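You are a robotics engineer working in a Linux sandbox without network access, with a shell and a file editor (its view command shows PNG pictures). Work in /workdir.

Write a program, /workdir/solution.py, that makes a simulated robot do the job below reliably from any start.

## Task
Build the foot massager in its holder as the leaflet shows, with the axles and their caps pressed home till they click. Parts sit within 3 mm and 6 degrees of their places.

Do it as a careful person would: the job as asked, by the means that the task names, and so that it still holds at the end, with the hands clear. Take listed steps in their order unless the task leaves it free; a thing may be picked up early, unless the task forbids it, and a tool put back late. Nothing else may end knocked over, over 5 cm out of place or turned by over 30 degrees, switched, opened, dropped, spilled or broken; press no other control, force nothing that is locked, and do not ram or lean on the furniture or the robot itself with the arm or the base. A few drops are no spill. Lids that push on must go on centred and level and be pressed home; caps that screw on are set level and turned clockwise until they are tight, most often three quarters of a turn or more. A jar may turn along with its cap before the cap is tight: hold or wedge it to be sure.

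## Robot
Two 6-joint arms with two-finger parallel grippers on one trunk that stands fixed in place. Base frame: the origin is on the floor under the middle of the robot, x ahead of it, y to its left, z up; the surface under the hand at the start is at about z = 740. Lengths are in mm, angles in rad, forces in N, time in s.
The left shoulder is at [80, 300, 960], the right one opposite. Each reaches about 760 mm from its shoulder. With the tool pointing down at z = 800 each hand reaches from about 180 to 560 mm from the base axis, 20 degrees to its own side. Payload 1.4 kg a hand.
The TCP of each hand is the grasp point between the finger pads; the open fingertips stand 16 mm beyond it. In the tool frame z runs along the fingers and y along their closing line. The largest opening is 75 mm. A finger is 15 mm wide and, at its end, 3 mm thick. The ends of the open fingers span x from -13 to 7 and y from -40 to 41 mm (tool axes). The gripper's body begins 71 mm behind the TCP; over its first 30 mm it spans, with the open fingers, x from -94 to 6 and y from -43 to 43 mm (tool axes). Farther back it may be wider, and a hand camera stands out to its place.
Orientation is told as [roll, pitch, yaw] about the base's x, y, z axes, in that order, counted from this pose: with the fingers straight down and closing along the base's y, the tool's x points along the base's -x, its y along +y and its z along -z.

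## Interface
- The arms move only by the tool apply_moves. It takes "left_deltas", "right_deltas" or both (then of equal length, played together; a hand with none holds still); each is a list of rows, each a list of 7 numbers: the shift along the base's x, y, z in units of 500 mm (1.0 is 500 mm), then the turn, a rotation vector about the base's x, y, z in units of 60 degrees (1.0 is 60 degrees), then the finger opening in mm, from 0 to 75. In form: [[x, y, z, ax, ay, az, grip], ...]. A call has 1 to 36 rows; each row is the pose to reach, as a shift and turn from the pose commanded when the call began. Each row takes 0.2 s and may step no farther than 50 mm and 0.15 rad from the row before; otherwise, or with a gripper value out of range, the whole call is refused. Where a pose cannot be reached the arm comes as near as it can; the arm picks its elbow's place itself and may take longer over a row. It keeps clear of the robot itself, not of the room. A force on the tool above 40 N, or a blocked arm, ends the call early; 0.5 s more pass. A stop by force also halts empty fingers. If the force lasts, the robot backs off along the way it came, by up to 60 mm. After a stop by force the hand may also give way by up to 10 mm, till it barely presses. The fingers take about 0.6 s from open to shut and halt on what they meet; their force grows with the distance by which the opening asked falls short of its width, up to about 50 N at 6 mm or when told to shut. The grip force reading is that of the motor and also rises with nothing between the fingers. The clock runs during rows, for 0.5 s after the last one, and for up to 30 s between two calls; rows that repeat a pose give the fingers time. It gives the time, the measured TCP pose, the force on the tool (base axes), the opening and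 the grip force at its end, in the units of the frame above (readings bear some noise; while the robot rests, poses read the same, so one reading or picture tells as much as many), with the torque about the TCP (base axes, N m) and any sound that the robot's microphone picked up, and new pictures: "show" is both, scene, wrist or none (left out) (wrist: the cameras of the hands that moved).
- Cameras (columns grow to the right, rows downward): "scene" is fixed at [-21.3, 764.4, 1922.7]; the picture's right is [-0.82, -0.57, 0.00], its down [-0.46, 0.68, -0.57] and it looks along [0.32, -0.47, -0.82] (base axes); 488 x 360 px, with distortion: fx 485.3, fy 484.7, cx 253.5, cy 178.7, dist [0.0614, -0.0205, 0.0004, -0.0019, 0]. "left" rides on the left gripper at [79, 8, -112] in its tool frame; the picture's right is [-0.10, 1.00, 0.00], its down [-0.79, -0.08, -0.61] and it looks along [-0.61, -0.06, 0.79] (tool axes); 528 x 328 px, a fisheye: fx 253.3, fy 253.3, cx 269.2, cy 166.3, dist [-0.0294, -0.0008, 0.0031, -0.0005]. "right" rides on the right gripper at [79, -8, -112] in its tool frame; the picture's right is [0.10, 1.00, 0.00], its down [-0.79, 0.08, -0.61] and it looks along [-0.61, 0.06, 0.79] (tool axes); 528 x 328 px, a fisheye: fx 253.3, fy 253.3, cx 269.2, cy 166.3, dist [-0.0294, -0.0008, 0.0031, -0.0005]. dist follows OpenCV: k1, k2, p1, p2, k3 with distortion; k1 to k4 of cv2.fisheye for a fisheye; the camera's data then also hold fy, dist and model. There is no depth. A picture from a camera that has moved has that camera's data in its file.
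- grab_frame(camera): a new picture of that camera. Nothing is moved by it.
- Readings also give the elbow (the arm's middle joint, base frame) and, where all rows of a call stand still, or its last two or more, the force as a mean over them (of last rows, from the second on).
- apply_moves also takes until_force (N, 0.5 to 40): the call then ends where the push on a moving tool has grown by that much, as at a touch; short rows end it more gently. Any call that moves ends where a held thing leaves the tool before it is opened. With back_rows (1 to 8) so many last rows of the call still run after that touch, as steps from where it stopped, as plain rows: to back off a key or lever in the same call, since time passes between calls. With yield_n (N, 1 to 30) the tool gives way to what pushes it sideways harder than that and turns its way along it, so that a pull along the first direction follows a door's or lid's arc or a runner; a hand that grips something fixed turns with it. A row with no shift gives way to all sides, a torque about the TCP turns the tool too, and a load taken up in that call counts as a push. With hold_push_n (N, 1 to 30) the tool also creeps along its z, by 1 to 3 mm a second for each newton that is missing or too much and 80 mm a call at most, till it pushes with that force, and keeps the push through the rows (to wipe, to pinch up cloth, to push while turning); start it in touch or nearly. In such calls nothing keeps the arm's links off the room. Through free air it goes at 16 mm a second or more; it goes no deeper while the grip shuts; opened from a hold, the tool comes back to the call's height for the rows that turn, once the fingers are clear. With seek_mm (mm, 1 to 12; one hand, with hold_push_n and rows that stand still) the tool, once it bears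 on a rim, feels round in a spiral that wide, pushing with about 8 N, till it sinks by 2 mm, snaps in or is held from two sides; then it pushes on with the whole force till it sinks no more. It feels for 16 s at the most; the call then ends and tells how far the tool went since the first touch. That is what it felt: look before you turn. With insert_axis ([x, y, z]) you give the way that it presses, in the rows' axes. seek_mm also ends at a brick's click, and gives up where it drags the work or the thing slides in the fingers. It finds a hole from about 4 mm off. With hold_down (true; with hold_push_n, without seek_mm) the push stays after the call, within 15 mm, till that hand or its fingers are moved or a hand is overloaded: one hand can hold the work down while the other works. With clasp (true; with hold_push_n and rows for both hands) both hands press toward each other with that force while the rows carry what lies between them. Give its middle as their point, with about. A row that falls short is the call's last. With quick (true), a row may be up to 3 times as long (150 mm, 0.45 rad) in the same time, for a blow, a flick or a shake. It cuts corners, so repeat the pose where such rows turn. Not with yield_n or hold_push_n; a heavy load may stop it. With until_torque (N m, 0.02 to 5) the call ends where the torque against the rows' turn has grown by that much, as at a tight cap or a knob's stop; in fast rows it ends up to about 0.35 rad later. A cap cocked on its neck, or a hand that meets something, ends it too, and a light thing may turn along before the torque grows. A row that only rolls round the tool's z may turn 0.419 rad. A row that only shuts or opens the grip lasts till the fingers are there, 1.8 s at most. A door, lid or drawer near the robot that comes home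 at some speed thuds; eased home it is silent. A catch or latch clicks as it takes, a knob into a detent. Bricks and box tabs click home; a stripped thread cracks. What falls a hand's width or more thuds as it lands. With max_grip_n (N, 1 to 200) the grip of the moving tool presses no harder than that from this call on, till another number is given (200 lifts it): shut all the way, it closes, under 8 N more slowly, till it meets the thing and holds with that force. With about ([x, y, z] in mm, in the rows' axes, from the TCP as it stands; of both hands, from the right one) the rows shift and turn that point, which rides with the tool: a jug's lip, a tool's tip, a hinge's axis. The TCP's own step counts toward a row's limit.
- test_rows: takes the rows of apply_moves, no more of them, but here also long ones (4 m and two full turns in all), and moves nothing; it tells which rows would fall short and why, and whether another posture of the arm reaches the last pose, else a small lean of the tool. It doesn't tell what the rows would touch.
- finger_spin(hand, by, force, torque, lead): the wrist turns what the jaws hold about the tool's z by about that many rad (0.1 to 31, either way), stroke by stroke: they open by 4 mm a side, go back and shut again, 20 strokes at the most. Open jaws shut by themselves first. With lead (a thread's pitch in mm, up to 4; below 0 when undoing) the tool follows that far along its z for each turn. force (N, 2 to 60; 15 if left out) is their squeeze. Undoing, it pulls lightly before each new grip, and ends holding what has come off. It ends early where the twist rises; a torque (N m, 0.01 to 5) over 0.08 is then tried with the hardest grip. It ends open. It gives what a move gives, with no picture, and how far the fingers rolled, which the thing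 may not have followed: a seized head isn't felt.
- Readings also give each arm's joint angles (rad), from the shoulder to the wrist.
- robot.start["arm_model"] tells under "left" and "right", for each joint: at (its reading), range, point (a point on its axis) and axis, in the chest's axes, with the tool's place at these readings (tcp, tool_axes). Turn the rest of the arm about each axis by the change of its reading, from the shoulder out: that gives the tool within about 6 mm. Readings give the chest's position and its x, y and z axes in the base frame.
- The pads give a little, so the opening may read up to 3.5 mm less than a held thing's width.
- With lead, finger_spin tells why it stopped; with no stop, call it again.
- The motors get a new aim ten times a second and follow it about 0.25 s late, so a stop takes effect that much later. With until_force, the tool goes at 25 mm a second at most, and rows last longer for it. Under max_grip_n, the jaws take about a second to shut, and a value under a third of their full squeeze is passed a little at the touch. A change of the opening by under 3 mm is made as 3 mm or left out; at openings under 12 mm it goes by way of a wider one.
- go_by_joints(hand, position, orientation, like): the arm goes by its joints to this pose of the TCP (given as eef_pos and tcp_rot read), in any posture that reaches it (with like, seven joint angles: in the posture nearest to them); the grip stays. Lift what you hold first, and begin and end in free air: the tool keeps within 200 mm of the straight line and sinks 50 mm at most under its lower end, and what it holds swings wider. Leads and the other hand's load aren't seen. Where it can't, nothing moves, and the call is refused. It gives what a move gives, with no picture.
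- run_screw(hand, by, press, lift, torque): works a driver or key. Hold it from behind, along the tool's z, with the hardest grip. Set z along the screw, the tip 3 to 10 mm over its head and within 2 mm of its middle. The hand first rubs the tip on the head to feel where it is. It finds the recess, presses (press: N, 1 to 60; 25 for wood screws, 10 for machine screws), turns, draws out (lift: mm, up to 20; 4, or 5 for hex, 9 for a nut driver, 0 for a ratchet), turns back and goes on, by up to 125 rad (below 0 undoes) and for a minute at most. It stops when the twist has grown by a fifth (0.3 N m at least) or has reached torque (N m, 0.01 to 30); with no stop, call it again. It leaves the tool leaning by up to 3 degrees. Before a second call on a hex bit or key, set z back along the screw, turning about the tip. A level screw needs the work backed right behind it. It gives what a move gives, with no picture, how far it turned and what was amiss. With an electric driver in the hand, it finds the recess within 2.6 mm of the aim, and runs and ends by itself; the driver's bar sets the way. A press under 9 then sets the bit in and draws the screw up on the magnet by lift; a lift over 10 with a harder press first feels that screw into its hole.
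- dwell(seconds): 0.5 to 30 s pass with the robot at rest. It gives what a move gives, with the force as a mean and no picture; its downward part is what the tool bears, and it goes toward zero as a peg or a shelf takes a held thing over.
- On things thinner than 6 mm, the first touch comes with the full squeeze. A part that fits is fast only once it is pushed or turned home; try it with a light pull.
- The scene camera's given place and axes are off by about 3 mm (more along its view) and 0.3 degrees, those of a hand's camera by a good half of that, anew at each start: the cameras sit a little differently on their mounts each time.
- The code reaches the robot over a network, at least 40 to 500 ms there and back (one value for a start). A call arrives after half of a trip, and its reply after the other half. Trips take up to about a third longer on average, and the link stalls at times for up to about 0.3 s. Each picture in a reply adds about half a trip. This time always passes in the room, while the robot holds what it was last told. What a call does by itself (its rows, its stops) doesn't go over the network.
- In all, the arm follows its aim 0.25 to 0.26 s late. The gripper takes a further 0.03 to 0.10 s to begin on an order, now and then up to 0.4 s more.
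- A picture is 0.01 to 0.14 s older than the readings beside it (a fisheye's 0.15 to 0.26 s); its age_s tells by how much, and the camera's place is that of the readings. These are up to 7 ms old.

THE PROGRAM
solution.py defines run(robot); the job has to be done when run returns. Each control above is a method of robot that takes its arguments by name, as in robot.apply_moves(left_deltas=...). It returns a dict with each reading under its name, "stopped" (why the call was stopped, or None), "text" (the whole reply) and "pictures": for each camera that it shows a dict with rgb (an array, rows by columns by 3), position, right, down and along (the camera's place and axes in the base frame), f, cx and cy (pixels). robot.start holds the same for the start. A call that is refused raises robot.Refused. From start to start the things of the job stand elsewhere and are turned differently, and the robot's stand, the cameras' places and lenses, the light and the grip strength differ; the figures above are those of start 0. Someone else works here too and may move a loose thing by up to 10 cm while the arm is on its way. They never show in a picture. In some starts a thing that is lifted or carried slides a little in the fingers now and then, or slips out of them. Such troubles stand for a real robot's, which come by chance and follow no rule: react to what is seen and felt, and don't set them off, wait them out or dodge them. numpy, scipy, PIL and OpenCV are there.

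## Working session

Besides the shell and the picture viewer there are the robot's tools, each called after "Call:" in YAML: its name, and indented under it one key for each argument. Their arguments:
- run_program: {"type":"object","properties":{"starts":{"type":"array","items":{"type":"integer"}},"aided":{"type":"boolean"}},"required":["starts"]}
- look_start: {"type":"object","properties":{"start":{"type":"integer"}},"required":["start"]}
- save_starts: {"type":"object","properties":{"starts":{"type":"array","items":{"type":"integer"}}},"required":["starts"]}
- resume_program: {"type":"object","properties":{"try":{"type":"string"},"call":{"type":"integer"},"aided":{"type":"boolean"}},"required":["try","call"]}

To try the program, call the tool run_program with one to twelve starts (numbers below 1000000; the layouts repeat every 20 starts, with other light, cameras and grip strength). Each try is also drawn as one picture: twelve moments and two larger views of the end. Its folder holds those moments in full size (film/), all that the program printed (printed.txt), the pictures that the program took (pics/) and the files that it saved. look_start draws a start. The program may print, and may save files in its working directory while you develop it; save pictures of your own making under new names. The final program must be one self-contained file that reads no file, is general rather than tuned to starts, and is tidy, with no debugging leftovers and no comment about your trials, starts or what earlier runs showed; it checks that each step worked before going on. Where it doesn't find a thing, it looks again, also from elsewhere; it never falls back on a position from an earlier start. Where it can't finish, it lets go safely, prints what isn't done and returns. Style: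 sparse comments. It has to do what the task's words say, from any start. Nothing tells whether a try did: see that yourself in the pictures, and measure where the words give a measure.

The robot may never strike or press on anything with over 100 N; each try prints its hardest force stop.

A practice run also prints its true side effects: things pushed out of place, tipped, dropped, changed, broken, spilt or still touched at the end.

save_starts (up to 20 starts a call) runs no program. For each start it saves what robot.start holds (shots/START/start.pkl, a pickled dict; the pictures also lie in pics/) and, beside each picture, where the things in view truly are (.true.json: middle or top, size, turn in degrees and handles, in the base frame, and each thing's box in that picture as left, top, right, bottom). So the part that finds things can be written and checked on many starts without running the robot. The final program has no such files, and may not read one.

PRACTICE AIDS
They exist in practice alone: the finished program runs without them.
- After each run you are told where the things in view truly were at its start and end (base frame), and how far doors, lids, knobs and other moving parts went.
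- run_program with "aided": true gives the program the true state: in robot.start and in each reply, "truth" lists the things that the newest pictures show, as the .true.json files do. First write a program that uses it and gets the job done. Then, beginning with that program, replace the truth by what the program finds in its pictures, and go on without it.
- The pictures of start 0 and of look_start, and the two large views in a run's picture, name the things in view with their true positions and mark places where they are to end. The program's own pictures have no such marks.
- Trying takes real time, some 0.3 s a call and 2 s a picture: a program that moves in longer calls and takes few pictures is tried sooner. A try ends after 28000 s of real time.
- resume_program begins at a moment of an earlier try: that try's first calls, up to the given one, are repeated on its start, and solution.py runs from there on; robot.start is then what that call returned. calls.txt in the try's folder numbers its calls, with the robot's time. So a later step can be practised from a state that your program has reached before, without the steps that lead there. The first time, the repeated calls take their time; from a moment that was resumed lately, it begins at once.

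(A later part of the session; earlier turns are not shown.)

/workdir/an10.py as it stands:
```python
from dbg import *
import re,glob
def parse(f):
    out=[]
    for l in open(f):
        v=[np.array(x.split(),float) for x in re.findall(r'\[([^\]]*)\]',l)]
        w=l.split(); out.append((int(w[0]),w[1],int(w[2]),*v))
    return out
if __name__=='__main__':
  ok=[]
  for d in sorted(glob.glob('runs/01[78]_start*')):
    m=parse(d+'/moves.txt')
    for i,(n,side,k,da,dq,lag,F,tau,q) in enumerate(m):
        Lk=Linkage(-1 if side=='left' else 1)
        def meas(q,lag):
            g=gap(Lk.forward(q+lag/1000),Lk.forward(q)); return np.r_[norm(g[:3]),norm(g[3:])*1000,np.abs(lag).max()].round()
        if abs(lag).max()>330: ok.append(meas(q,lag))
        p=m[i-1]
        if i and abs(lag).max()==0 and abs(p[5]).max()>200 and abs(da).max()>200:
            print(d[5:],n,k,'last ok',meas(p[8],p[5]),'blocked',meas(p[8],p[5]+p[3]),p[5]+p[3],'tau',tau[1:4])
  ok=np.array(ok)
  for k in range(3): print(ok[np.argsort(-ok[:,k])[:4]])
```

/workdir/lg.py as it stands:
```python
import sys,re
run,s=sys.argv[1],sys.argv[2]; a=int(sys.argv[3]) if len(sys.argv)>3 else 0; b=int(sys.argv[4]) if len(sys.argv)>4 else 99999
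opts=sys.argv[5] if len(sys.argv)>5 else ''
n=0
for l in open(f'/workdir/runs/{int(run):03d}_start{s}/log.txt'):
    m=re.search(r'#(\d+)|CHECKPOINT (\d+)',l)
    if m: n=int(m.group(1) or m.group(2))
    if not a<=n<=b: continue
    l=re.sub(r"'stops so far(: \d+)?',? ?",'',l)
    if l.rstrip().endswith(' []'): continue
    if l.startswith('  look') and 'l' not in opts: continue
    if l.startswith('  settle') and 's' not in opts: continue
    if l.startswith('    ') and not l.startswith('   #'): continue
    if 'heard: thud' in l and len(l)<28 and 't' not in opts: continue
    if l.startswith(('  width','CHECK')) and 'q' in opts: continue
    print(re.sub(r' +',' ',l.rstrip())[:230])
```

Call:
run_program:
  starts: [26,27,20,29]

```text
start 26: the program ran to its end; ended at 1356 s after 847 calls; force stops 0; side effects: none; picture: runs/025_start26/film.png
truly, at the start (base frame, mm): ribbed roller middle [379.0, -276.0, 761.0], turned -6.0 degrees; knobbed roller middle [475.0, -420.0, 761.0], turned -63.0 degrees; ribbed roller middle [296.0, -217.0, 761.0], turned 63.0 degrees; knobbed roller middle [374.0, -352.0, 761.0], turned -18.0 degrees; ribbed roller middle [515.0, 194.0, 761.0], turned -74.0 degrees; knobbed roller middle [347.0, -132.0, 761.0], turned 124.0 degrees; middle rail middle [627.0, -288.0, 747.0], turned 63.0 degrees; knobbed roller middle [344.0, -593.0, 761.0], turned 109.0 degrees; ribbed roller middle [562.0, 80.0, 761.0], turned -149.0 degrees; knobbed roller middle [576.0, -460.0, 761.0], turned 172.0 degrees; ribbed roller middle [444.0, -617.0, 761.0], turned -33.0 degrees; knobbed roller middle [516.0, -90.0, 761.0], turned 18.0 degrees; ribbed roller middle [610.0, -20.0, 761.0], turned -19.0 degrees; end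 board middle [401.0, 53.0, 749.0], turned -142.0 degrees; wooden axle middle [529.0, -526.0, 860.0], turned -88.0 degrees; wooden axle middle [531.0, -574.0, 860.0], turned -88.0 degrees
truly, at the end (base frame, mm): ribbed roller middle [480.0, -297.0, 785.0], turned 41.0 degrees; knobbed roller middle [480.0, -205.0, 827.0], turned -130.0 degrees; ribbed roller middle [479.0, -251.0, 827.0], turned 7.0 degrees; knobbed roller middle [479.0, -207.0, 883.0], turned 11.0 degrees; ribbed roller middle [515.0, 194.0, 761.0], turned -74.0 degrees; knobbed roller middle [479.0, -297.0, 827.0], turned 90.0 degrees; middle rail middle [479.0, -251.0, 855.0], turned 90.0 degrees; knobbed roller middle [480.0, -251.0, 785.0], turned 173.0 degrees; ribbed roller middle [479.0, -207.0, 925.0], turned 134.0 degrees; knobbed roller middle [479.0, -253.0, 925.0], turned -164.0 degrees; ribbed roller middle [480.0, -205.0, 785.0], turned -85.0 degrees; knobbed roller middle [480.0, -298.0, 883.0], turned 90.0 degrees; ribbed roller middle [479.0, -252.0, 883.0], turned 28.0 degrees; end board middle [401.0, 53.0, 749.0], turned -142.0 degrees; wooden axle middle [479.0, -206.0, 862.0], turned 52.0 degrees; wooden axle middle [479.0, -252.0, 862.0], turned 44.0 degrees
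Trying again: the right arm was stopped (out of reach).
Trying again: the right arm was stopped (out of reach).
Trying again: the right arm was stopped (out of reach).
Trying again: the right arm was stopped (out of reach).
Trying again: the right arm was stopped (out of reach).
Trying again: the right arm was stopped (out of reach).
Trying again: the right arm was stopped (out of reach).
Trying again: the right arm was stopped (out of reach).
Trying again: the right arm was stopped (out of reach).
Trying again: the left arm was stopped (out of reach).
Trying again: the ribbed roller is not where it was.
Trying again: the ribbed roller is not where it was.
Trying again: the ribbed roller is not where it was.
Trying again: the ribbed roller is not where it was.
Trying again: the middle rail is not where it was.
Trying again: the right arm has no free way.
Trying again: the right arm has no free way.
Trying again: the ribbed roller is not where it was.
Trying again: the ribbed roller is not where it was.
Trying again: the ribbed roller is not where it was.
Trying again: the ribbed roller is not where it was.
Trying again: the ribbed roller is not where it was.
Trying again: the ribbed roller is not where it was.
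Trying again: the ribbed roller is not where it was.
Trying again: the ribbed roller is not where it was.
Trying again: the ribbed roller is not where it was.
Trying again: the ribbed roller is not where it was.
Trying again: the ribbed roller is not where it was.
Trying again: the ribbed roller is not where it was.
Trying again: the ribbed roller is not where it was.
Trying again: the ribbed roller is not where it was.
FAILED the ribbed roller at 140 mm over hole 1 could not be fitted

start 27: the program ran to its end; ended at 1797 s after 1131 calls; force stops 0; side effects: none; picture: runs/025_start27/film.png
truly, at the start (base frame, mm): ribbed roller middle [658.0, -37.0, 761.0], turned 82.0 degrees; knobbed roller middle [487.0, -350.0, 761.0], turned -149.0 degrees; ribbed roller middle [551.0, 234.0, 761.0], turned 113.0 degrees; knobbed roller middle [478.0, -82.0, 761.0], turned -146.0 degrees; ribbed roller middle [433.0, 255.0, 761.0], turned -77.0 degrees; knobbed roller middle [639.0, 198.0, 761.0], turned 135.0 degrees; middle rail middle [386.0, 34.0, 747.0], turned -133.0 degrees; knobbed roller middle [422.0, -240.0, 761.0], turned -81.0 degrees; ribbed roller middle [368.0, 199.0, 761.0], turned 94.0 degrees; knobbed roller middle [400.0, -115.0, 761.0], turned -20.0 degrees; ribbed roller middle [630.0, 118.0, 761.0], turned -99.0 degrees; knobbed roller middle [555.0, 301.0, 761.0], turned -137.0 degrees; ribbed roller middle [415.0, 407.0, 761.0], turned 159.0 degrees; end board middle [598.0, 427.0, 749.0], turned 153.0 degrees; wooden axle middle [623.0, -202.0, 860.0], turned -84.0 degrees; wooden axle middle [628.0, -250.0, 860.0], turned -84.0 degrees
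truly, at the end (base frame, mm): ribbed roller middle [530.0, 5.0, 925.0], turned 118.0 degrees; knobbed roller middle [530.0, 5.0, 827.0], turned -49.0 degrees; ribbed roller middle [530.0, 51.0, 883.0], turned 29.0 degrees; knobbed roller middle [530.0, 51.0, 925.0], turned -140.0 degrees; ribbed roller middle [529.0, 50.0, 827.0], turned 169.0 degrees; knobbed roller middle [529.0, 51.0, 785.0], turned 76.0 degrees; middle rail middle [530.0, 51.0, 855.0], turned 90.0 degrees; knobbed roller middle [530.0, 5.0, 883.0], turned 30.0 degrees; ribbed roller middle [530.0, 5.0, 785.0], turned 78.0 degrees; knobbed roller middle [530.0, 97.0, 827.0], turned -29.0 degrees; ribbed roller middle [530.0, 97.0, 925.0], turned -84.0 degrees; knobbed roller middle [530.0, 97.0, 883.0], turned -128.0 degrees; ribbed roller middle [530.0, 96.0, 785.0], turned 27.0 degrees; end board middle [530.0, 52.0, 955.0], turned 90.0 degrees; axle cap middle [530.0, 51.0, 973.0], turned 35.0 degrees; axle cap middle [530.0, 97.0, 973.0], turned -129.0 degrees
Trying again: the cap at 201 mm over hole 3 does not go on.
Trying again: the cap at 201 mm over hole 3 does not go on.
Trying again: the cap at 201 mm over hole 3 does not go on.
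Trying again: the cap at 201 mm over hole 1 does not go on.
Trying again: the cap at 201 mm over hole 1 does not go on.
DONE

start 20: the program did not end by itself; ended at 8133 s after 5032 calls; force stops 0; side effects: fm roller9 on the floor; fm cap2 is still touched; picture: runs/025_start20/film.png
truly, at the start (base frame, mm): ribbed roller middle [486.0, 264.0, 761.0], turned -11.0 degrees; knobbed roller middle [502.0, 104.0, 761.0], turned -90.0 degrees; ribbed roller middle [476.0, 340.0, 761.0], turned -34.0 degrees; knobbed roller middle [539.0, -27.0, 761.0], turned 24.0 degrees; ribbed roller middle [400.0, 318.0, 761.0], turned -130.0 degrees; knobbed roller middle [559.0, 263.0, 761.0], turned 91.0 degrees; middle rail middle [312.0, 171.0, 747.0], turned 74.0 degrees; knobbed roller middle [468.0, -54.0, 761.0], turned 85.0 degrees; ribbed roller middle [502.0, 477.0, 761.0], turned -17.0 degrees; knobbed roller middle [243.0, -188.0, 761.0], turned 52.0 degrees; ribbed roller middle [307.0, -154.0, 761.0], turned 75.0 degrees; knobbed roller middle [520.0, 183.0, 761.0], turned 90.0 degrees; ribbed roller middle [544.0, 363.0, 761.0], turned -7.0 degrees; end board middle [329.0, 449.0, 749.0], turned -78.0 degrees; wooden axle middle [394.0, -167.0, 860.0], turned -82.0 degrees; wooden axle middle [401.0, -215.0, 860.0], turned -82.0 degrees
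truly, at the end (base frame, mm): ribbed roller middle [430.0, 145.0, 925.0], turned -17.0 degrees; knobbed roller middle [430.0, 99.0, 785.0], turned -107.0 degrees; ribbed roller middle [430.0, 99.0, 883.0], turned -38.0 degrees; knobbed roller middle [430.0, 145.0, 883.0], turned -28.0 degrees; ribbed roller middle [431.0, 54.0, 785.0], turned 108.0 degrees; knobbed roller middle [430.0, 146.0, 827.0], turned 57.0 degrees; middle rail middle [431.0, 99.0, 855.0], turned 90.0 degrees; knobbed roller middle [430.0, 53.0, 883.0], turned 69.0 degrees; ribbed roller middle [430.0, 146.0, 785.0], turned -122.0 degrees; ribbed roller middle [430.0, 53.0, 925.0], turned 43.0 degrees; knobbed roller middle [430.0, 99.0, 925.0], turned 63.0 degrees; ribbed roller middle [431.0, 99.0, 827.0], turned -97.0 degrees; end board middle [430.0, 100.0, 955.0], turned 90.0 degrees; wooden axle middle [430.0, 99.0, 862.0], turned 44.0 degrees; wooden axle middle [430.0, 53.0, 862.0], turned 29.0 degrees; axle cap middle [431.0, 146.0, 974.0], turned -133.0 degrees
Trying again: the middle rail at 84 mm over hole 2 does not go on.
Trying again: the middle rail at 84 mm over hole 2 does not go on.
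Trying again: the cap at 201 mm over hole 3 does not go on.
Trying again: the cap at 201 mm over hole 3 does not go on.
Trying again: the cap at 201 mm over hole 3 does not go on.
Trying again: the cap at 201 mm over hole 3 does not go on.
Trying again: the cap at 201 mm over hole 3 does not go on.
Trying again: the cap at 201 mm over hole 3 does not go on.
Trying again: the cap at 201 mm over hole 3 does not go on.
Trying again: the cap at 201 mm over hole 3 does not go on.
Trying again: the cap at 201 mm over hole 3 does not go on.
Trying again: the left arm was held back.
Trying again: the cap at 201 mm over hole 3 does not go on.
Trying again: the cap at 201 mm over hole 3 does not go on.

start 29: the program ran to its end; ended at 2487 s after 1861 calls; force stops 0; side effects: fm cap3 is still touched; picture: runs/025_start29/film.png
truly, at the start (base frame, mm): ribbed roller middle [576.0, 70.0, 761.0], turned 156.0 degrees; knobbed roller middle [385.0, -196.0, 761.0], turned 107.0 degrees; ribbed roller middle [469.0, 203.0, 761.0], turned -106.0 degrees; knobbed roller middle [191.0, -286.0, 761.0], turned -57.0 degrees; ribbed roller middle [225.0, 279.0, 761.0], turned 95.0 degrees; knobbed roller middle [520.0, 277.0, 761.0], turned -59.0 degrees; middle rail middle [284.0, 53.0, 747.0], turned 117.0 degrees; knobbed roller middle [252.0, -205.0, 761.0], turned -124.0 degrees; ribbed roller middle [367.0, 295.0, 761.0], turned 84.0 degrees; knobbed roller middle [505.0, -13.0, 761.0], turned 155.0 degrees; ribbed roller middle [575.0, -9.0, 761.0], turned 178.0 degrees; knobbed roller middle [332.0, 390.0, 761.0], turned 100.0 degrees; ribbed roller middle [548.0, 160.0, 761.0], turned 173.0 degrees; end board middle [288.0, 184.0, 749.0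], turned 176.0 degrees; wooden axle middle [568.0, -116.0, 860.0], turned -112.0 degrees; wooden axle middle [550.0, -160.0, 860.0], turned -112.0 degrees
truly, at the end (base frame, mm): ribbed roller middle [431.0, -48.0, 785.0], turned 141.0 degrees; knobbed roller middle [434.0, 43.0, 827.0], turned 114.0 degrees; ribbed roller middle [432.0, -2.0, 827.0], turned 138.0 degrees; knobbed roller middle [431.0, -49.0, 883.0], turned -158.0 degrees; ribbed roller middle [431.0, -50.0, 925.0], turned 39.0 degrees; knobbed roller middle [431.0, -48.0, 827.0], turned -121.0 degrees; middle rail middle [433.0, -3.0, 855.0], turned 86.0 degrees; knobbed roller middle [431.0, -1.0, 785.0], turned -119.0 degrees; ribbed roller middle [434.0, -4.0, 883.0], turned -45.0 degrees; knobbed roller middle [437.0, 42.0, 883.0], turned -165.0 degrees; ribbed roller middle [439.0, 41.0, 925.0], turned -165.0 degrees; knobbed roller middle [435.0, -4.0, 925.0], turned -45.0 degrees; ribbed roller middle [432.0, 44.0, 785.0], turned 153.0 degrees; end board middle [436.0, -5.0, 955.0], turned 84.0 degrees; wooden axle middle [431.0, -49.0, 862.0], turned -33.0 degrees; wooden axle middle [433.0, -3.0, 862.0], turned -40.0 degrees
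Trying again: the knobbed roller is not where it was.
Trying again: the cap has slipped out.
Trying again: the cap at 201 mm over hole 3 does not go on.
Trying again: the cap at 201 mm over hole 3 does not go on.
Trying again: the cap at 201 mm over hole 3 does not go on.
Trying again: the cap at 201 mm over hole 3 does not go on.
Trying again: the cap at 201 mm over hole 3 does not go on.
Trying again: the cap at 201 mm over hole 3 does not go on.
Trying again: the cap at 201 mm over hole 3 does not go on.
Trying again: the cap at 201 mm over hole 3 does not go on.
Trying again: the cap at 201 mm over hole 3 does not go on.
Trying again: the cap at 201 mm over hole 3 does not go on.
Trying again: the cap at 201 mm over hole 3 does not go on.
Trying again: the cap at 201 mm over hole 3 does not go on.
Trying again: the cap at 201 mm over hole 3 does not go on.
FAILED the cap at 201 mm over hole 3 could not be fitted
```

```bash
cd /workdir; python3 lg.py 25 26 0 330 q | cut -c1-200 | head -90
```

```text
 MAP #5 23
SURVEY #24 {'holder': 1, 'stand': 1, 'board': 2, 'roller': 12, 'cap': 3, 'axle': 3, 'leaflet': 1} 6
PLAN #25 the axle at -14 mm over hole 3 right [ 534. -529. 748.] [ 0.38 -0.78 -0.5 ]
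 dipped #50 [ 0.5 0.7 -2.7] F [-2.9 0.4 4.3]
 #56 ['heard: snap']
 pressed #57 True [42] [ -1. -0.6 -14.4] 0.3 F [-1.5 -0.4 -2.2]
PLAN #60 the axle at -14 mm over hole 2 right [ 535. -577. 748.] [ 0.38 -0.78 -0.5 ]
 #75 ['right hand out of reach, approached as far as the arm can: row 2 (row 2: the arm would meet the other arm; short by 4.0 mm and 0.0 rad)']
SAY Trying again: the right arm was stopped (out of reach).
 #76 ['left hand out of reach, approached as far as the arm can: row 1 (row 1: the arm would meet the other arm; short by 9.0 mm and 0.017 rad)']
 #86 ['right hand out of reach, approached as far as the arm can: row 2 (row 2: the arm would meet the other arm; short by 7.0 mm and 0.017 rad)']
SAY Trying again: the right arm was stopped (out of reach).
 #88 ['left hand out of reach, approached as far as the arm can: row 1 (row 1: the arm would meet the other arm; short by 11.0 mm and 0.017 rad)']
 #98 ['right hand out of reach, approached as far as the arm can: row 2 (row 2: the arm would meet the other arm; short by 4.0 mm and 0.017 rad)']
SAY Trying again: the right arm was stopped (out of reach).
 #100 ['left hand out of reach, approached as far as the arm can: row 1 (row 1: the arm would meet the other arm; short by 9.0 mm and 0.017 rad)']
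 #110 ['right hand out of reach, approached as far as the arm can: row 2 (row 2: the arm would meet the other arm; short by 5.0 mm and 0.017 rad)']
SAY Trying again: the right arm was stopped (out of reach).
 #112 ['left hand out of reach, approached as far as the arm can: row 1 (row 1: the arm would meet the other arm; short by 10.0 mm and 0.017 rad)']
 #122 ['right hand out of reach, approached as far as the arm can: row 4 (row 4: the arm would meet the other arm; short by 3.0 mm and 0.0 rad)']
SAY Trying again: the right arm was stopped (out of reach).
 #124 ['left hand out of reach, approached as far as the arm can: row 1 (row 1: the arm would meet the other arm; short by 10.0 mm and 0.017 rad)']
 #134 ['right hand out of reach, approached as far as the arm can: row 2 (row 2: the arm would meet the other arm; short by 7.0 mm and 0.017 rad)']
SAY Trying again: the right arm was stopped (out of reach).
 #136 ['left hand out of reach, approached as far as the arm can: row 1 (row 1: the arm would meet the other arm; short by 9.0 mm and 0.017 rad)']
 #147 ['right hand out of reach, approached as far as the arm can: row 5 (row 5: the arm would meet the other arm; short by 5.0 mm and 0.017 rad)']
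SAY Trying again: the right arm was stopped (out of reach).
 #149 ['left hand out of reach, approached as far as the arm can: row 1 (row 1: the arm would meet the other arm; short by 9.0 mm and 0.017 rad)']
 #165 ['right hand out of reach, approached as far as the arm can: row 5 (row 5: the arm would meet the other arm; short by 4.0 mm and 0.017 rad)']
SAY Trying again: the right arm was stopped (out of reach).
 #167 ['left hand out of reach, approached as far as the arm can: row 1 (row 1: the arm would meet the other arm; short by 9.0 mm and 0.017 rad)']
 #177 ['right hand out of reach, approached as far as the arm can: row 2 (row 2: the arm would meet the other arm; short by 9.0 mm and 0.017 rad)']
SAY Trying again: the right arm was stopped (out of reach).
 #179 ['left hand out of reach, approached as far as the arm can: row 1 (row 1: the arm would meet the other arm; short by 9.0 mm and 0.017 rad)']
 #184 ['left hand out of reach, approached as far as the arm can: row 1 (row 1: the arm would meet the other arm; short by 22.0 mm and 0.017 rad)']
SAY Trying again: the left arm was stopped (out of reach).
 #186 ['left hand out of reach, approached as far as the arm can: row 2 (row 2: the arm would meet the other arm; short by 9.0 mm and 0.017 rad)']
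 dipped #199 [-0.5 0.9 -4.3] F [-1.7 0.8 3.1]
 #205 ['heard: snap']
 pressed #206 True [40] [ 0. 0.8 -14.5] 0.7 F [-0.1 0.5 -0.7]
PLAN #209 the axle at -14 mm over hole 1 right [ 537. -625. 748.] [ 0.54 -0.68 -0.5 ]
 dipped #228 [ 0.7 1.3 -3.3] F [-1.4 0.2 2.9]
 #234 ['heard: snap']
 pressed #235 True [42] [ 0. 1.1 -13.6] 0.6 F [0.2 0.7 0. ]
 seated [ 0. -0. 0.] [-0.2 -0.1 57. ] 0.95 0.0
 seated [-0.1 0.1 0.4] [-0. -0.3 57. ] 0.94 0.0
 seated [-0. 0.1 0.3] [-0.1 -0.1 57. ] 0.95 0.0
PLAN #242 the ribbed roller at 0 mm over hole 3 right [ 449. -618. 740.] [ 0.77 -0.03 -0.64]
 dipped #272 [-0.5 -5.9 3. ] F [-4.3 -2.3 6.1]
```

View /workdir/runs/025_start27/film.png

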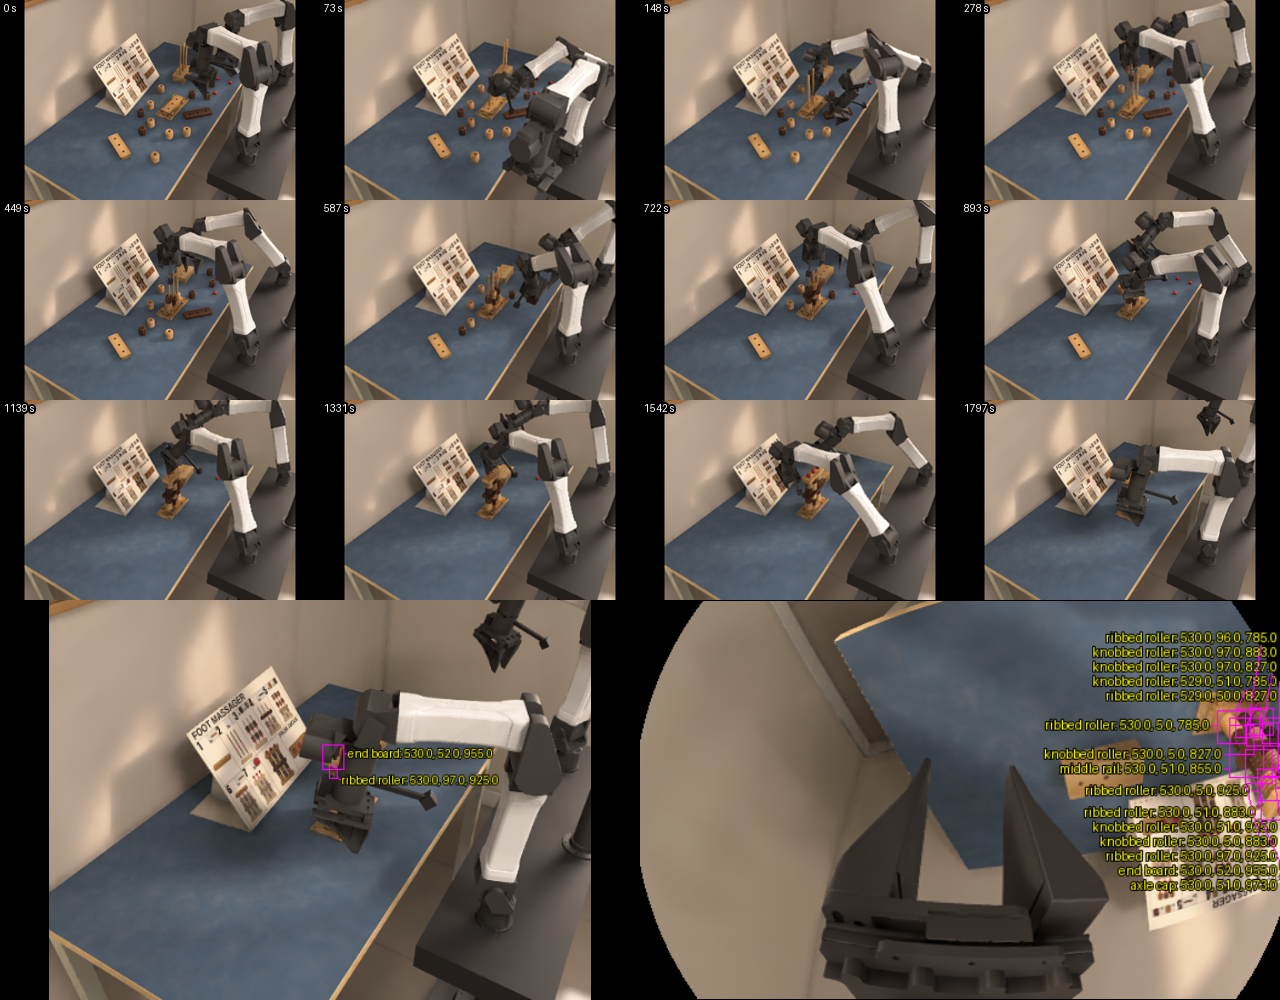

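```bash
cd /workdir && for s in 26 27 20 29; do echo == $s; grep -E "CHECKPOINT|END" runs/025_start$s/log.txt | awk 'NR%5==1{printf "%s/%s/%s ", $2,$6,$8}END{print $0}'; done; python3 lg.py 25 27 640 1131 q | cut -c1-130 | head -130
```

```text
== 26
24/41/8 114/179/17 181/278/23 415/728/41 482/863/54 571/1047/70 734/1398/88 782/1500/97 808/1544/109 835/1592/124 END wall 1613 cpu 131
== 27
24/41/9 188/354/28 319/632/50 457/1030/69 692/1718/98 993/3099/142 END wall 3748 cpu 165
== 20
23/35/7 170/324/32 317/642/54 638/1291/86 785/1679/104 1849/12977/188 3796/21938/295 CHECKPOINT 4626 clock 7470.7 wall 25529 cpu 336
== 29
24/38/6 185/335/33 336/602/51 454/895/69 578/1207/87 1095/3698/153 1538/5886/211 END wall 7122 cpu 262
 dipped #642 [-0.1 0.6 -1.8] F [-2.1 1.2 0.9]
 dipped #653 [-0.3 0. -1.2] F [-4.4 3. 0.5]
 dipped #672 [-0.5 2. -0.8] F [-1.7 0.9 2. ]
 dipped #688 [ 1.8 -0.4 -2.6] F [-1.9 0.5 1.1]
SAY Trying again: the cap at 201 mm over hole 3 does not go on.
 dipped #700 [-0.5 -0. -1.3] F [-2.5 2.2 0.3]
 dipped #710 [ 0.4 -0.7 -2.6] F [-4.4 3. -0.3]
 dipped #721 [ 0.5 -0.1 -2.5] F [-2.2 1.9 1.4]
 dipped #731 [-0. -0.4 -2.1] F [-4.2 1.9 0.3]
 dipped #742 [-0.3 -0.3 -3.1] F [-4.8 3. -0.8]
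 dipped #753 [ 0.7 0.5 -2.9] F [-1.9 1.5 1.2]
SAY Trying again: the cap at 201 mm over hole 3 does not go on.
 dipped #767 [-0.5 0.5 -3.4] F [-2.6 1.6 -0.1]
 dipped #778 [-0.3 -0.5 -1.3] F [-2.9 1. 1.3]
 dipped #790 [-0.4 -0.6 -2. ] F [-3.2 2. 0.3]
 dipped #806 [ 0.7 -1.5 -0.7] F [-2.2 2.5 0.3]
 dipped #818 [ 0.9 0.6 -1.3] F [-3.1 2.1 0.3]
 dipped #830 [-1.3 2.5 0.1] F [-4.3 2.5 0.8]
SAY Trying again: the cap at 201 mm over hole 3 does not go on.
 dipped #844 [ 0.4 0.3 -3.5] F [-1.4 0.5 0.9]
 #851 ['heard: snap']
 pressed #852 True [36] [ 1.1 0.1 -6.6] 1.7 F [-5.7 -0.2 -3.1]
PLAN #855 the cap at 201 mm over hole 2 left [ 340. -324. 740.] [ 0.35 -0.68 -0.64]
 dipped #880 [ 1. -0.1 -4.3] F [-1.8 2. 0.7]
 #887 ['heard: snap']
 pressed #888 True [32] [ 0.9 -0.3 -6.3] 1.1 F [-1.8 2.8 -1.4]
PLAN #891 the cap at 201 mm over hole 1 right [ 426. -326. 740.] [ 0.33 -0.55 -0.77]
 dipped #910 [ 0.5 0.1 -1.5] F [-2.8 -2.1 0.9]
 dipped #938 [ 1.2 -0.2 -1.9] F [-7.2 -6.1 0. ]
 dipped #949 [ 1.3 0. -1.3] F [-5.3 -3.8 0. ]
 dipped #960 [ 1.2 -1.3 -1.2] F [-4.4 -3. 0.1]
 dipped #977 [ 0.9 0.5 -1.8] F [-4.9 -4.1 0.3]
 dipped #988 [ 0.4 -1.2 -1.5] F [-2.9 -3.2 0.8]
SAY Trying again: the cap at 201 mm over hole 1 does not go on.
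 dipped #1003 [ 0.9 -0.1 -1.2] F [-4.6 -4.3 1.2]
 dipped #1018 [ 1.3 -0.3 -1. ] F [-4.4 -6. -1. ]
 dipped #1029 [1.4 0.3 0. ] F [-4.5 -2.8 0.3]
 dipped #1039 [ 0.6 -0.8 -0.8] F [-0.2 -0.6 2.4]
 dipped #1058 [ 3.6 -1.9 2. ] F [-6.9 -5.6 -0.2]
 dipped #1073 [ 0.9 -2. -0.1] F [-7.3 -6. -0.8]
SAY Trying again: the cap at 201 mm over hole 1 does not go on.
 dipped #1099 [-0. -0.1 -1.2] F [-2.1 -2.7 0.8]
 dipped #1115 [-0.2 0.5 -5.6] F [-2.5 -2.6 1.8]
 #1122 ['heard: snap']
 pressed #1123 True [30] [-2. 1.3 -9.6] 2.4 F [-1.5 -2.2 -1.8]
 seated [-0.2 0. -0. ] [-0. -0. 57.] 0.92 0.0
 seated [-0. 0.2 0.9] [-0. -0.1 57. ] 0.67 0.0
 seated [0.1 0.1 0.8] [-0.2 0.4 57. ] 0.83 0.0
SAY DONE
END wall 3748 cpu 165
```

```bash
cd /workdir && cat mv.py; python3 mv.py 25 27 700 755 | cut -c1-190 | head -50; python3 lg.py 25 27 742 753 ls | cut -c1-200
```

```text
import sys
from an10 import *
m=parse(f'runs/{int(sys.argv[1]):03d}_start{sys.argv[2]}/moves.txt')
for n,side,k,da,dq,lag,F,tau,q in m:
    if int(sys.argv[3])<=n<=int(sys.argv[4]):
        Lk=Linkage(-1 if side=='left' else 1); f=Lk.forward(q)
        print(n,side[0],k,'dq',dq.round().astype(int),'lag',lag.astype(int),'dTCP',(Lk.jacobian(q)@dq/1000)[:3].round(1),'F',F)
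700 l 7 dq [ 0 17  0  0  1  0] lag [ 0 36  0  0 -1  0] dTCP [ 0.2 -0.1 -8.5] F [-2.5  2.2  0.3]
703 l 3 dq [  0   4 -54  55   0   0] lag [  0  30 -26  26   2  -1] dTCP [-1.9  0.7 11.5] F [-6.2  3.5 -3. ]
706 l 3 dq [ -2 -21  44 -45  -1  11] lag [  2 -38  18 -28   2  14] dTCP [ 0.9 -0.1 -0.9] F [ 6.9 -3.8  2.8]
707 l 1 dq [ 0 -1  3 -4  0 -2] lag [ 0  1 -3  4  0  2] dTCP [ 0.2  0.1 -0.1] F [-0.3 -0.8  1.2]
710 l 7 dq [-1 23 -2  1  1  0] lag [ 1 31  2 -1 -1  0] dTCP [  0.9   0.1 -10.4] F [-4.4  3.  -0.3]
713 l 3 dq [  3  10 -62  63   6  -1] lag [  9  22 -18  18  20  -1] dTCP [-2.   0.5 10.7] F [-4.9  3.4 -2.6]
716 l 3 dq [  4 -31  55 -52   2  12] lag [  7 -36  19 -28  17  14] dTCP [-0.7 -1.8  1. ] F [ 6.2 -3.6  2.2]
717 l 1 dq [ 0  1  2 -4  0  0] lag [ 0 -1 -2  4  0  0] dTCP [ 0.4 -0.  -1.1] F [-0.6 -0.1 -0.4]
720 l 5 dq [-1  6 -3  0  9  0] lag [ 1  0 -2  0  1  0] dTCP [ 1.5  1.6 -1.7] F [ 0.5  0.1 -0.5]
721 l 7 dq [ 0 20 -1  0  0  0] lag [ 0 32  1  0  0  0] dTCP [ 0.5 -0.3 -9.5] F [-2.2  1.9  1.4]
724 l 3 dq [ -3   9 -68  66  -5   0] lag [ -8  27 -17  18 -18   1] dTCP [-1.4  1.5 12.7] F [-6.7  2.3 -3.2]
727 l 3 dq [  2 -21  45 -42  -4   1] lag [  0 -42  28 -38 -16   2] dTCP [-0.6 -1.5 -1.7] F [ 5.9 -4.3  2.6]
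728 l 1 dq [ 1  2  0 -4  4  0] lag [-1 -2  0  4 -4  0] dTCP [ 0.9 -0.1 -0.3] F [ 0.7 -1.   1.3]
731 l 7 dq [ 0 21  0  0  0  0] lag [ 0 34  0  0  0  0] dTCP [  0.5   0.  -10.2] F [-4.2  1.9  0.3]
734 l 7 dq [ -1  -4 -42  46   0   0] lag [  0 -33 -22  21   1  -1] dTCP [-2.1  1.5 11.8] F [ 0.5 -0.3 -1.7]
737 l 3 dq [  4 -24  56 -55   0  11] lag [  7 -37  14 -23  -1  13] dTCP [-0.2 -2.6 -2.4] F [ 6.3 -2.7  2.3]
738 l 2 dq [-1  0  4 -5  0 -2] lag [ 1  0 -3  5  0  2] dTCP [ 0.6  0.5 -1. ] F [-0.4 -0.1 -0.8]
741 l 5 dq [-1  0  0  0  3 -9] lag [ 1 -2  0  0  1 -1] dTCP [0.4 1.5 0.1] F [-4.1  1.4 -2.6]
742 l 7 dq [ 2 21 -1  0  0  0] lag [-2 31  1  0  0  0] dTCP [ 0.4 -1.  -9.6] F [-4.8  3.  -0.8]
745 l 3 dq [  0   9 -68  68  -4   0] lag [  0  23 -15  16 -19   1] dTCP [-2.3  0.2 12.7] F [-6.3  3.4 -3.4]
748 l 3 dq [  0 -25  55 -51  -2  12] lag [  0 -37  15 -28 -19  13] dTCP [-0.2 -0.8 -2.2] F [ 6.6 -3.   1.8]
749 l 2 dq [ 0  2  0 -2  3 -2] lag [ 0 -2  0  2 -3  1] dTCP [ 0.7  0.2 -0.5] F [ 1.2 -0.3  0.7]
752 l 5 dq [  0   0   0   0   0 -17] lag [0 0 0 0 0 0] dTCP [-0.2  0.7 -0.3] F [-1.   0.4 -0.5]
753 l 7 dq [ 0 19  0  0  0  0] lag [ 0 32  0  0  0  0] dTCP [ 0.4 -0.3 -9.3] F [-1.9  1.5  1.2]
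 dipped #742 [-0.3 -0.3 -3.1] F [-4.8 3. -0.8]
 look #744 left moved [0.1 0.5 0.3] 0.05deg sup 9900306009069637070004 load [ 5. 1.3 20. ] [-36.1 0.4 -44.1] 0.62 0.4s
 look #744 right moved [ 0.3 -0.2 -0.1] 0.03deg sup 99003069069377000 0.4s
 look #747 left moved [0.1 0.4 0.1] 0.05deg sup 9900007009059636070004 load [ 4.8 1.3 20.4] [-36.1 0.4 -44.1] 0.78 0.4s
 look #747 right moved [ 0.3 -0.2 -0.1] 0.04deg sup 99000079059367000 0.4s
 look #751 left moved [ 0.1 -0.1 -0.1] 0.03deg sup 9900307009059636080004 load [ 4.7 1.3 20.5] [-36.1 0.4 -44.1] 0.71 0.4s
 look #751 right moved [ 0.3 -0.2 -0.1] 0.04deg sup 99003079059368000 0.4s
 settle #752 1 1 calls [-0.2 1.1 0.9 0.1 -0. -0. ] -> [ 0.2 0.4 1.2 -0.5 -0.2 0.8]
 dipped #753 [ 0.7 0.5 -2.9] F [-1.9 1.5 1.2]
```

```bash
cd /workdir && ls runs/025_start27 | grep -E "^o7(4|5)" | tr '\n' ' '; ls runs/025_start27/pics | wc -l; cat crop.py; ls runs/025_start27/pics | tail -4
```

```text
o740_left.jpg o740_right.jpg o744_left.jpg o744_right.jpg o747_left.jpg o747_right.jpg o751_left.jpg o751_right.jpg o755_left.jpg o755_right.jpg 866
import sys,cv2,numpy as np
# crop.py out scale file:x,y,w,h ...
k=float(sys.argv[2]); ims=[]
for a in sys.argv[3:]:
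    f,b=a.split(':'); x,y,w,h=map(int,b.split(','))
    ims.append(cv2.resize(cv2.imread(f)[y:y+h,x:x+w],None,fx=k,fy=k,interpolation=cv2.INTER_CUBIC))
H=max(i.shape[0] for i in ims)
cv2.imwrite(sys.argv[1],np.hstack([cv2.copyMakeBorder(i,0,H-i.shape[0],0,4,0) for i in ims]))
998_right.json
998_right.png
999_left.json
999_left.png
```

```bash
cd /workdir && python3 lg.py 25 29 540 760 q | cut -c1-130 | head -50; echo; python3 lg.py 25 20 760 1100 q | cut -c1-130 | head -50
```

```text
RELAY leave [470. 435. 740.]
PLAN #551 the end board at 182 mm over hole 2 left [468. 436. 740.] [ 0.35 0.61 -0.71]
 dipped #571 [ 0.2 0.3 -15.9] F [-1.9 0.5 -0.4]
 seated [0.1 0. 0.2] [ 0.1 -0.1 57. ] 0.93 0.0
PLAN #579 the cap at 201 mm over hole 3 right [ 399. -270. 740.] [ 0.26 0.59 -0.77]
 dipped #600 [ 0.8 0.1 -2.5] F [-3.4 -2.1 1.6]
 dipped #637 [ 0.4 0.4 -3.6] F [-1.6 -1.5 0.7]
 pressed #649 False [26] [-0.5 -0.7 -6.1] 1.3 F [ 0.5 -0.6 1.9]
 dipped #666 [-0.1 0.3 -2.3] F [-2.1 -1.4 1. ]
 dipped #680 [ 1.6 2.6 -2.6] F [-2.2 -2.1 1.2]
 dipped #706 [ 1.2 2.6 -4.7] F [-2.1 -1.2 0.3]
SAY Trying again: the cap has slipped out.
PLAN #715 the cap at 201 mm over hole 3 left [350. -97. 740.] [ 0.7 -0.06 -0.71]
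 dipped #739 [ 0.2 -2.4 5.6] F [-4.5 2.2 2.7]
 dipped #757 [-1.2 -2. 5.6] F [-5. 2.2 4. ]

 dipped #778 [ 1.3 -0.5 -16.7] F [-2.6 -0.3 -0.5]
 seated [ 0.3 0.4 -0.2] [-0.8 -0.1 57. ] 0.91 0.0
PLAN #786 the cap at 201 mm over hole 3 left [266. 45. 740.] [-0.26 -0.66 -0.71]
 dipped #804 [ 0.9 0.2 -5.3] F [-1.7 -0.7 0.2]
 pressed #817 False [40] [-0.5 1.2 -6.6] 1.3 F [-1.3 0.7 0.7]
 dipped #825 [ 1. -0.3 -3.1] F [-2.2 -0.2 0.6]
 dipped #835 [ 0.4 0.2 -6.2] F [-1.4 -0.2 0.7]
 pressed #848 False [40] [-0. 0.6 -7.2] 1.6 F [-0.3 0.3 2.2]
 dipped #857 [-0.4 -1.2 -5.9] F [-2.6 0.3 0. ]
 pressed #870 False [40] [-1. -0.8 -8.4] 1.0 F [-1. -0.2 2.1]
 dipped #880 [ 0.6 -1.5 -6.7] F [-0.9 -0.7 0.8]
 pressed #893 False [40] [-0.5 -0.7 -7.1] 1.2 F [-0.2 0.2 2. ]
 dipped #902 [ 1.4 -0.5 -6. ] F [-3.4 -0.6 0.4]
SAY Trying again: the cap at 201 mm over hole 3 does not go on.
PLAN #910 the cap at 201 mm over hole 3 left [328. 50. 740.] [ 0.04 -0.71 -0.71]
 dipped #932 [-2.1 -2.7 7.3] F [-5.7 1.9 5.1]
 dipped #943 [-1.7 -0.3 6.5] F [-5.4 1.9 4.9]
 dipped #1006 [-2.2 -1.2 6.9] F [-4.9 1.2 6.2]
 #1009 ['heard: snap']
 dipped #1017 [ 0.2 -1.6 7.7] F [-5.6 2.3 5.6]
 dipped #1028 [ 0.4 -0.9 7.4] F [-6.3 1.4 5.3]
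 dipped #1039 [ 0.7 -2.3 7.7] F [-6.2 1.8 5.5]
SAY Trying again: the cap at 201 mm over hole 3 does not go on.
 dipped #1052 [-0.6 0.3 8.4] F [-6.4 2.6 5.3]
 dipped #1063 [-1.2 0.6 8.1] F [-6.9 1.9 4.7]
 dipped #1099 [-0.7 -0.5 8. ] F [-5.7 1.6 5.8]
```

```bash
cd /workdir && python3 mv.py 25 20 803 850 | cut -c1-150; python3 mv.py 25 20 1003 1012 | cut -c1-150; ls runs/025_start20/pics | grep -E "^(80[0-9]|81[0-9]|82[01]|90[0-9]|10(0[0-9]|1[0-2]))_.*png" | tr '\n' ' '; sed -n 895,912p runs/025_start20/calls.txt | cut -c1-120
```

```text
803 l 5 dq [ -2   2   0   0  -8 -15] lag [ 2  1  0  0  6 -1] dTCP [ 0.6 -0.2  0.1] F [ 0.2 -0.5  1.1]
804 l 6 dq [-2 36  2  0  0  0] lag [ 2 24 -2  0  0  0] dTCP [  0.9   0.6 -13.9] F [-1.7 -0.7  0.2]
807 l 1 dq [2 1 0 0 2 0] lag [-1 23 -2  0 -2  0] dTCP [-0.2 -0.6 -0.5] F [-1.9  0.2 -0.1]
808 l 1 dq [-2  0  0  0 -1  0] lag [ 1 23 -2  0 -1  0] dTCP [0.2 0.6 0. ] F [-1.8  0.   1.9]
809 l 4 dq [1 0 2 0 8 0] lag [-1 36 29 50 56 -1] dTCP [-0.2  1.  -1.5] F [0.2 0.2 7.3]
810 l 2 dq [0 1 0 1 2 0] lag [ 0 49 41 69 79 -1] dTCP [-0.1  0.4 -0.8] F [ 0.1  0.5 10.5]
811 l 2 dq [-2  1  0  4  0 -2] lag [  1  63  53  85 103   0] dTCP [-0.6  0.8 -0.6] F [-0.9  0.5 13.4]
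812 l 2 dq [1 0 2 2 2 2] lag [  0  77  64 103 126  -2] dTCP [-0.8 -0.1 -0.7] F [ 1.  -0.4 16.4]
813 l 2 dq [0 1 2 0 1 0] lag [  0  91  74 123 151  -2] dTCP [-0.4  0.2 -1. ] F [-0.1 -0.9 18.8]
814 l 2 dq [0 6 5 0 2 0] lag [  0  99  82 143 174  -2] dTCP [-0.9  0.4 -3.7] F [-0.7 -0.5 20.5]
815 l 2 dq [2 5 2 1 2 0] lag [ -2 108  92 162 197  -3] dTCP [-0.7 -0.2 -2.8] F [ 0.1 -1.  22.9]
816 l 2 dq [-2  2  0  0  2  0] lag [  0 121 104 181 220  -3] dTCP [ 0.3  0.9 -0.9] F [ 0.2 -0.6 24.9]
817 l 9 dq [  0 -16 -12  -8 -20  -1] lag [-1  8  5  4 10  1] dTCP [ 2.8 -3.6 11.6] F [-1.3  0.7  0.7]
818 l 5 dq [ -4 -12 -49  56   4   0] lag [ -6 -26 -26  22  19  -3] dTCP [-1.2  2.4 15.9] F [ 0.3 -2.2 -2.7]
821 l 3 dq [  3 -31  31 -39   8   0] lag [  1 -26  18 -26  14   2] dTCP [ 0.2 -0.   3.5] F [5.  0.  2.1]
822 l 1 dq [ 0  2  5 -7  0  0] lag [ 0 -1 -5  7  0  0] dTCP [ 0.5 -0.2 -1.6] F [-0.1 -0.2  0.2]
825 l 6 dq [-1 32  2 -2 -6  0] lag [ 1 28 -2  2  6  0] dTCP [  0.9  -0.5 -11.9] F [-2.2 -0.2  0.6]
828 l 6 dq [ -5  -6 -42  49  -6   0] lag [ -7 -25 -29  28 -18  -2] dTCP [-1.2  1.3 12.8] F [-0.1 -0.5 -2.7]
831 l 3 dq [  2 -26  37 -46   6  14] lag [  2 -28  14 -20  20  10] dTCP [0.  0.  0.2] F [4.3 1.4 1.7]
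832 l 1 dq [ 0  2  0 -2  0  0] lag [ 0 -2  0  2  0  0] dTCP [ 0.5 -0.1 -0.5] F [ 0.9 -0.5 -0.2]
835 l 6 dq [ 0 40  2 -2  0  0] lag [ 0 21 -2  2  0  0] dTCP [  1.   -0.2 -15.2] F [-1.4 -0.2  0.7]
838 l 1 dq [-1  2  0  0  0  0] lag [ 0 20 -2  2  0  0] dTCP [ 0.3  0.3 -0.5] F [-2.9 -0.3 -0.5]
839 l 1 dq [-1  0  0  0  0  0] lag [ 1 19 -2  2  0  0] dTCP [ 0.2  0.4 -0.1] F [-2.6  0.2  1. ]
840 l 4 dq [1 1 1 2 7 0] lag [-1 36 30 48 56 -1] dTCP [-0.4  0.7 -1.3] F [-0.4  0.2  6.9]
841 l 2 dq [1 0 2 0 2 0] lag [-2 50 41 68 80 -2] dTCP [-0.6 -0.2 -0.8] F [-0.1 -0.2 10.6]
842 l 2 dq [-3  2  0  4  2 -2] lag [  0  62  53  84 103   0] dTCP [-0.2  1.3 -1. ] F [-1.4  0.5 13.2]
843 l 2 dq [1 0 2 1 2 2] lag [ -1  77  64 103 126  -3] dTCP [-0.7  0.  -0.6] F [ 0.2  0.1 17.1]
844 l 2 dq [0 1 0 2 0 0] lag [ -1  90  76 121 151  -3] dTCP [-0.5 -0.  -0.5] F [-1.   0.3 18.6]
845 l 2 dq [-2  5  5  0  2 -2] lag [  0 100  84 140 174  -2] dTCP [-0.7  1.  -3.3] F [-1.7  0.6 19.9]
846 l 2 dq [1 7 2 0 1 2] lag [  0 107  94 160 198  -4] dTCP [-0.6 -0.  -3.3] F [-0.2 -0.4 23.2]
847 l 2 dq [0 0 2 1 2 0] lag [  0 122 104 178 221  -4] dTCP [-0.6  0.4 -0.7] F [ 0.2  0.3 25.2]
848 l 9 dq [  1 -15 -13  -9 -19   0] lag [-1  8  6  4 10  0] dTCP [ 3.2 -3.6 11.6] F [-0.3  0.3  2.2]
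849 l 5 dq [  0 -25 -36  40   7   0] lag [  1 -23 -29  27  17   0] dTCP [-1.7  1.3 17.3] F [-0.3  0.5 -2.7]
1003 l 5 dq [0 0 0 0 0 0] lag [0 0 0 6 5 0] dTCP [-0.   0.1 -0.1] F [-0.1 -1.1  0.5]
1004 l 5 dq [0 0 0 0 0 2] lag [ 0  0  0  6  5 -2] dTCP [-0.1 -0.2  0.1] F [-0.4  0.   0.3]
1005 l 5 dq [ 0  0  0  2  2 -2] lag [0 0 0 4 4 2] dTCP [-0.   0.5 -0.1] F [-0.9 -0.9 -0.2]
1006 l 6 dq [  0   9  -1  -3 -12   0] lag [ 0 52  1  3 13  0] dTCP [ 0.4 -2.  -1.8] F [-4.9  1.2  6.2]
1009 l 3 dq [ -6  13 -36  53  11 -12] lag [ -5  25 -29  26  16 -15] dTCP [-1.2  4.4  2.2] F [-5.4 -0.6 -2.1]
1012 l 2 dq [  2 -24  33 -38   0   5] lag [  1 -33  24 -31  -2  23] dTCP [-0.6 -0.9  0.9] F [5.1 0.6 2. ]
1000_left.png 1001_right.png 1004_left.png 1005_right.png 806_left.png 807_scene.png 809_left.png 811_left.png 815_left.png 821_left.png 902_left.png 903_right.png 906_left.png 907_right.png 895 1541.4 s grab_frame
896 1541.8 s grab_frame
897 1544.0 s apply_moves
898 1545.3 s apply_moves
899 1545.6 s grab_frame
900 1546.0 s grab_frame
901 1548.5 s apply_moves
902 1550.7 s apply_moves
903 1550.9 s grab_frame
904 1551.3 s grab_frame
905 1553.4 s apply_moves
906 1554.8 s apply_moves
907 1556.9 s apply_moves
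908 1558.2 s apply_moves
909 1560.6 s apply_moves
910 1561.0 s grab_frame
911 1567.6 s apply_moves
912 1567.9 s grab_frame
```

```bash
cd /workdir && python3 lg.py 25 20 798 910 ls | grep -E "load|dipped|pressed|SAY|width" | sed -E 's/ moved.*sup [0-9]+//' | cut -c1-120 | head -60; python3 lg.py 25 27 838 890 ls | grep -E "load|dipped|pressed|SAY|width" | sed -E 's/ moved.*sup [0-9]+//' | cut -c1-120
```

```text
 look #798 left load [ 7.8 -2.1 17. ] [-40.4 -0.1 -40.2] 0.91 0.4s
 look #802 left load [ 7.9 -2.1 16.9] [-40.4 -0.1 -40.2] 1.00 0.4s
 dipped #804 [ 0.9 0.2 -5.3] F [-1.7 -0.7 0.2]
 look #806 left load [ 7.9 -2.1 16.9] [-40.4 -0.1 -40.2] 0.00 0.4s
 pressed #817 False [40] [-0.5 1.2 -6.6] 1.3 F [-1.3 0.7 0.7]
 look #820 left load [ 9.4 -2.1 19. ] [-40.4 -0.1 -40.2] 0.82 0.4s
 look #824 left load [ 9.5 -2.1 19.1] [-40.4 -0.1 -40.2] 0.90 0.5s
 dipped #825 [ 1. -0.3 -3.1] F [-2.2 -0.2 0.6]
 look #827 left load [ 9.4 -2.1 19.2] [-40.4 -0.1 -40.2] 0.50 0.4s
 look #830 left load [10. -2.1 19. ] [-40.4 -0.1 -40.2] 0.90 0.5s
 look #834 left load [ 9.9 -2.1 19. ] [-40.4 -0.1 -40.2] 0.80 0.5s
 dipped #835 [ 0.4 0.2 -6.2] F [-1.4 -0.2 0.7]
 look #837 left load [ 9.9 -2.1 19. ] [-40.4 -0.1 -40.2] 0.00 0.4s
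 pressed #848 False [40] [-0. 0.6 -7.2] 1.6 F [-0.3 0.3 2.2]
 look #851 left load [11.5 -2. 20.3] [-40.4 -0.1 -40.2] 0.94 0.5s
 look #855 left load [11.5 -2. 20.4] [-40.4 -0.1 -40.2] 0.95 0.5s
 dipped #857 [-0.4 -1.2 -5.9] F [-2.6 0.3 0. ]
 look #859 left load [11.5 -2. 20.4] [-40.4 -0.1 -40.2] 0.00 0.5s
 pressed #870 False [40] [-1. -0.8 -8.4] 1.0 F [-1. -0.2 2.1]
 look #873 left load [12.6 -2. 20.2] [-40.4 -0.1 -40.2] 0.94 0.5s
 look #877 left load [12.5 -2. 20.4] [-40.4 -0.1 -40.2] 0.95 0.5s
 dipped #880 [ 0.6 -1.5 -6.7] F [-0.9 -0.7 0.8]
 look #882 left load [12.5 -2. 20.4] [-40.4 -0.1 -40.2] 0.00 0.5s
 pressed #893 False [40] [-0.5 -0.7 -7.1] 1.2 F [-0.2 0.2 2. ]
 look #896 left load [14.1 -2. 21.4] [-40.4 -0.1 -40.2] 0.94 0.5s
 look #900 left load [14.1 -2. 21.5] [-40.4 -0.1 -40.2] 0.84 0.5s
 dipped #902 [ 1.4 -0.5 -6. ] F [-3.4 -0.6 0.4]
 look #904 left load [14.1 -2. 21.4] [-40.4 -0.1 -40.2] 0.00 0.5s
SAY Trying again: the cap at 201 mm over hole 3 does not go on.
 look #839 left load [ 5.5 1.2 19.8] [-36. 0.4 -44.2] 0.69 0.5s
 look #843 left load [ 5.5 1.2 19.6] [-36. 0.4 -44.2] 0.58 0.5s
 dipped #844 [ 0.4 0.3 -3.5] F [-1.4 0.5 0.9]
 look #846 left load [ 5.5 1.2 19.6] [-36. 0.4 -44.2] 0.25 0.5s
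 pressed #852 True [36] [ 1.1 0.1 -6.6] 1.7 F [-5.7 -0.2 -3.1]
 look #867 left load [ 8.7 1.2 17.1] [-43.4 0. -37. ] 0.85 0.1s
 width 20.8 in hand [ 8.69 1.18 17.07] [-0.76 0. -0.65] 0.85
 look #875 left load [ 8.3 1.3 17.9] [-43.4 0. -37. ] 0.95 0.5s
 look #879 left load [ 8. 1.3 18.3] [-43.4 -0. -37. ] 1.00 0.5s
 dipped #880 [ 1. -0.1 -4.3] F [-1.8 2. 0.7]
 look #882 left load [ 7.9 1.4 18.5] [-43.4 -0. -36.9] 1.00 0.6s
 pressed #888 True [32] [ 0.9 -0.3 -6.3] 1.1 F [-1.8 2.8 -1.4]
```

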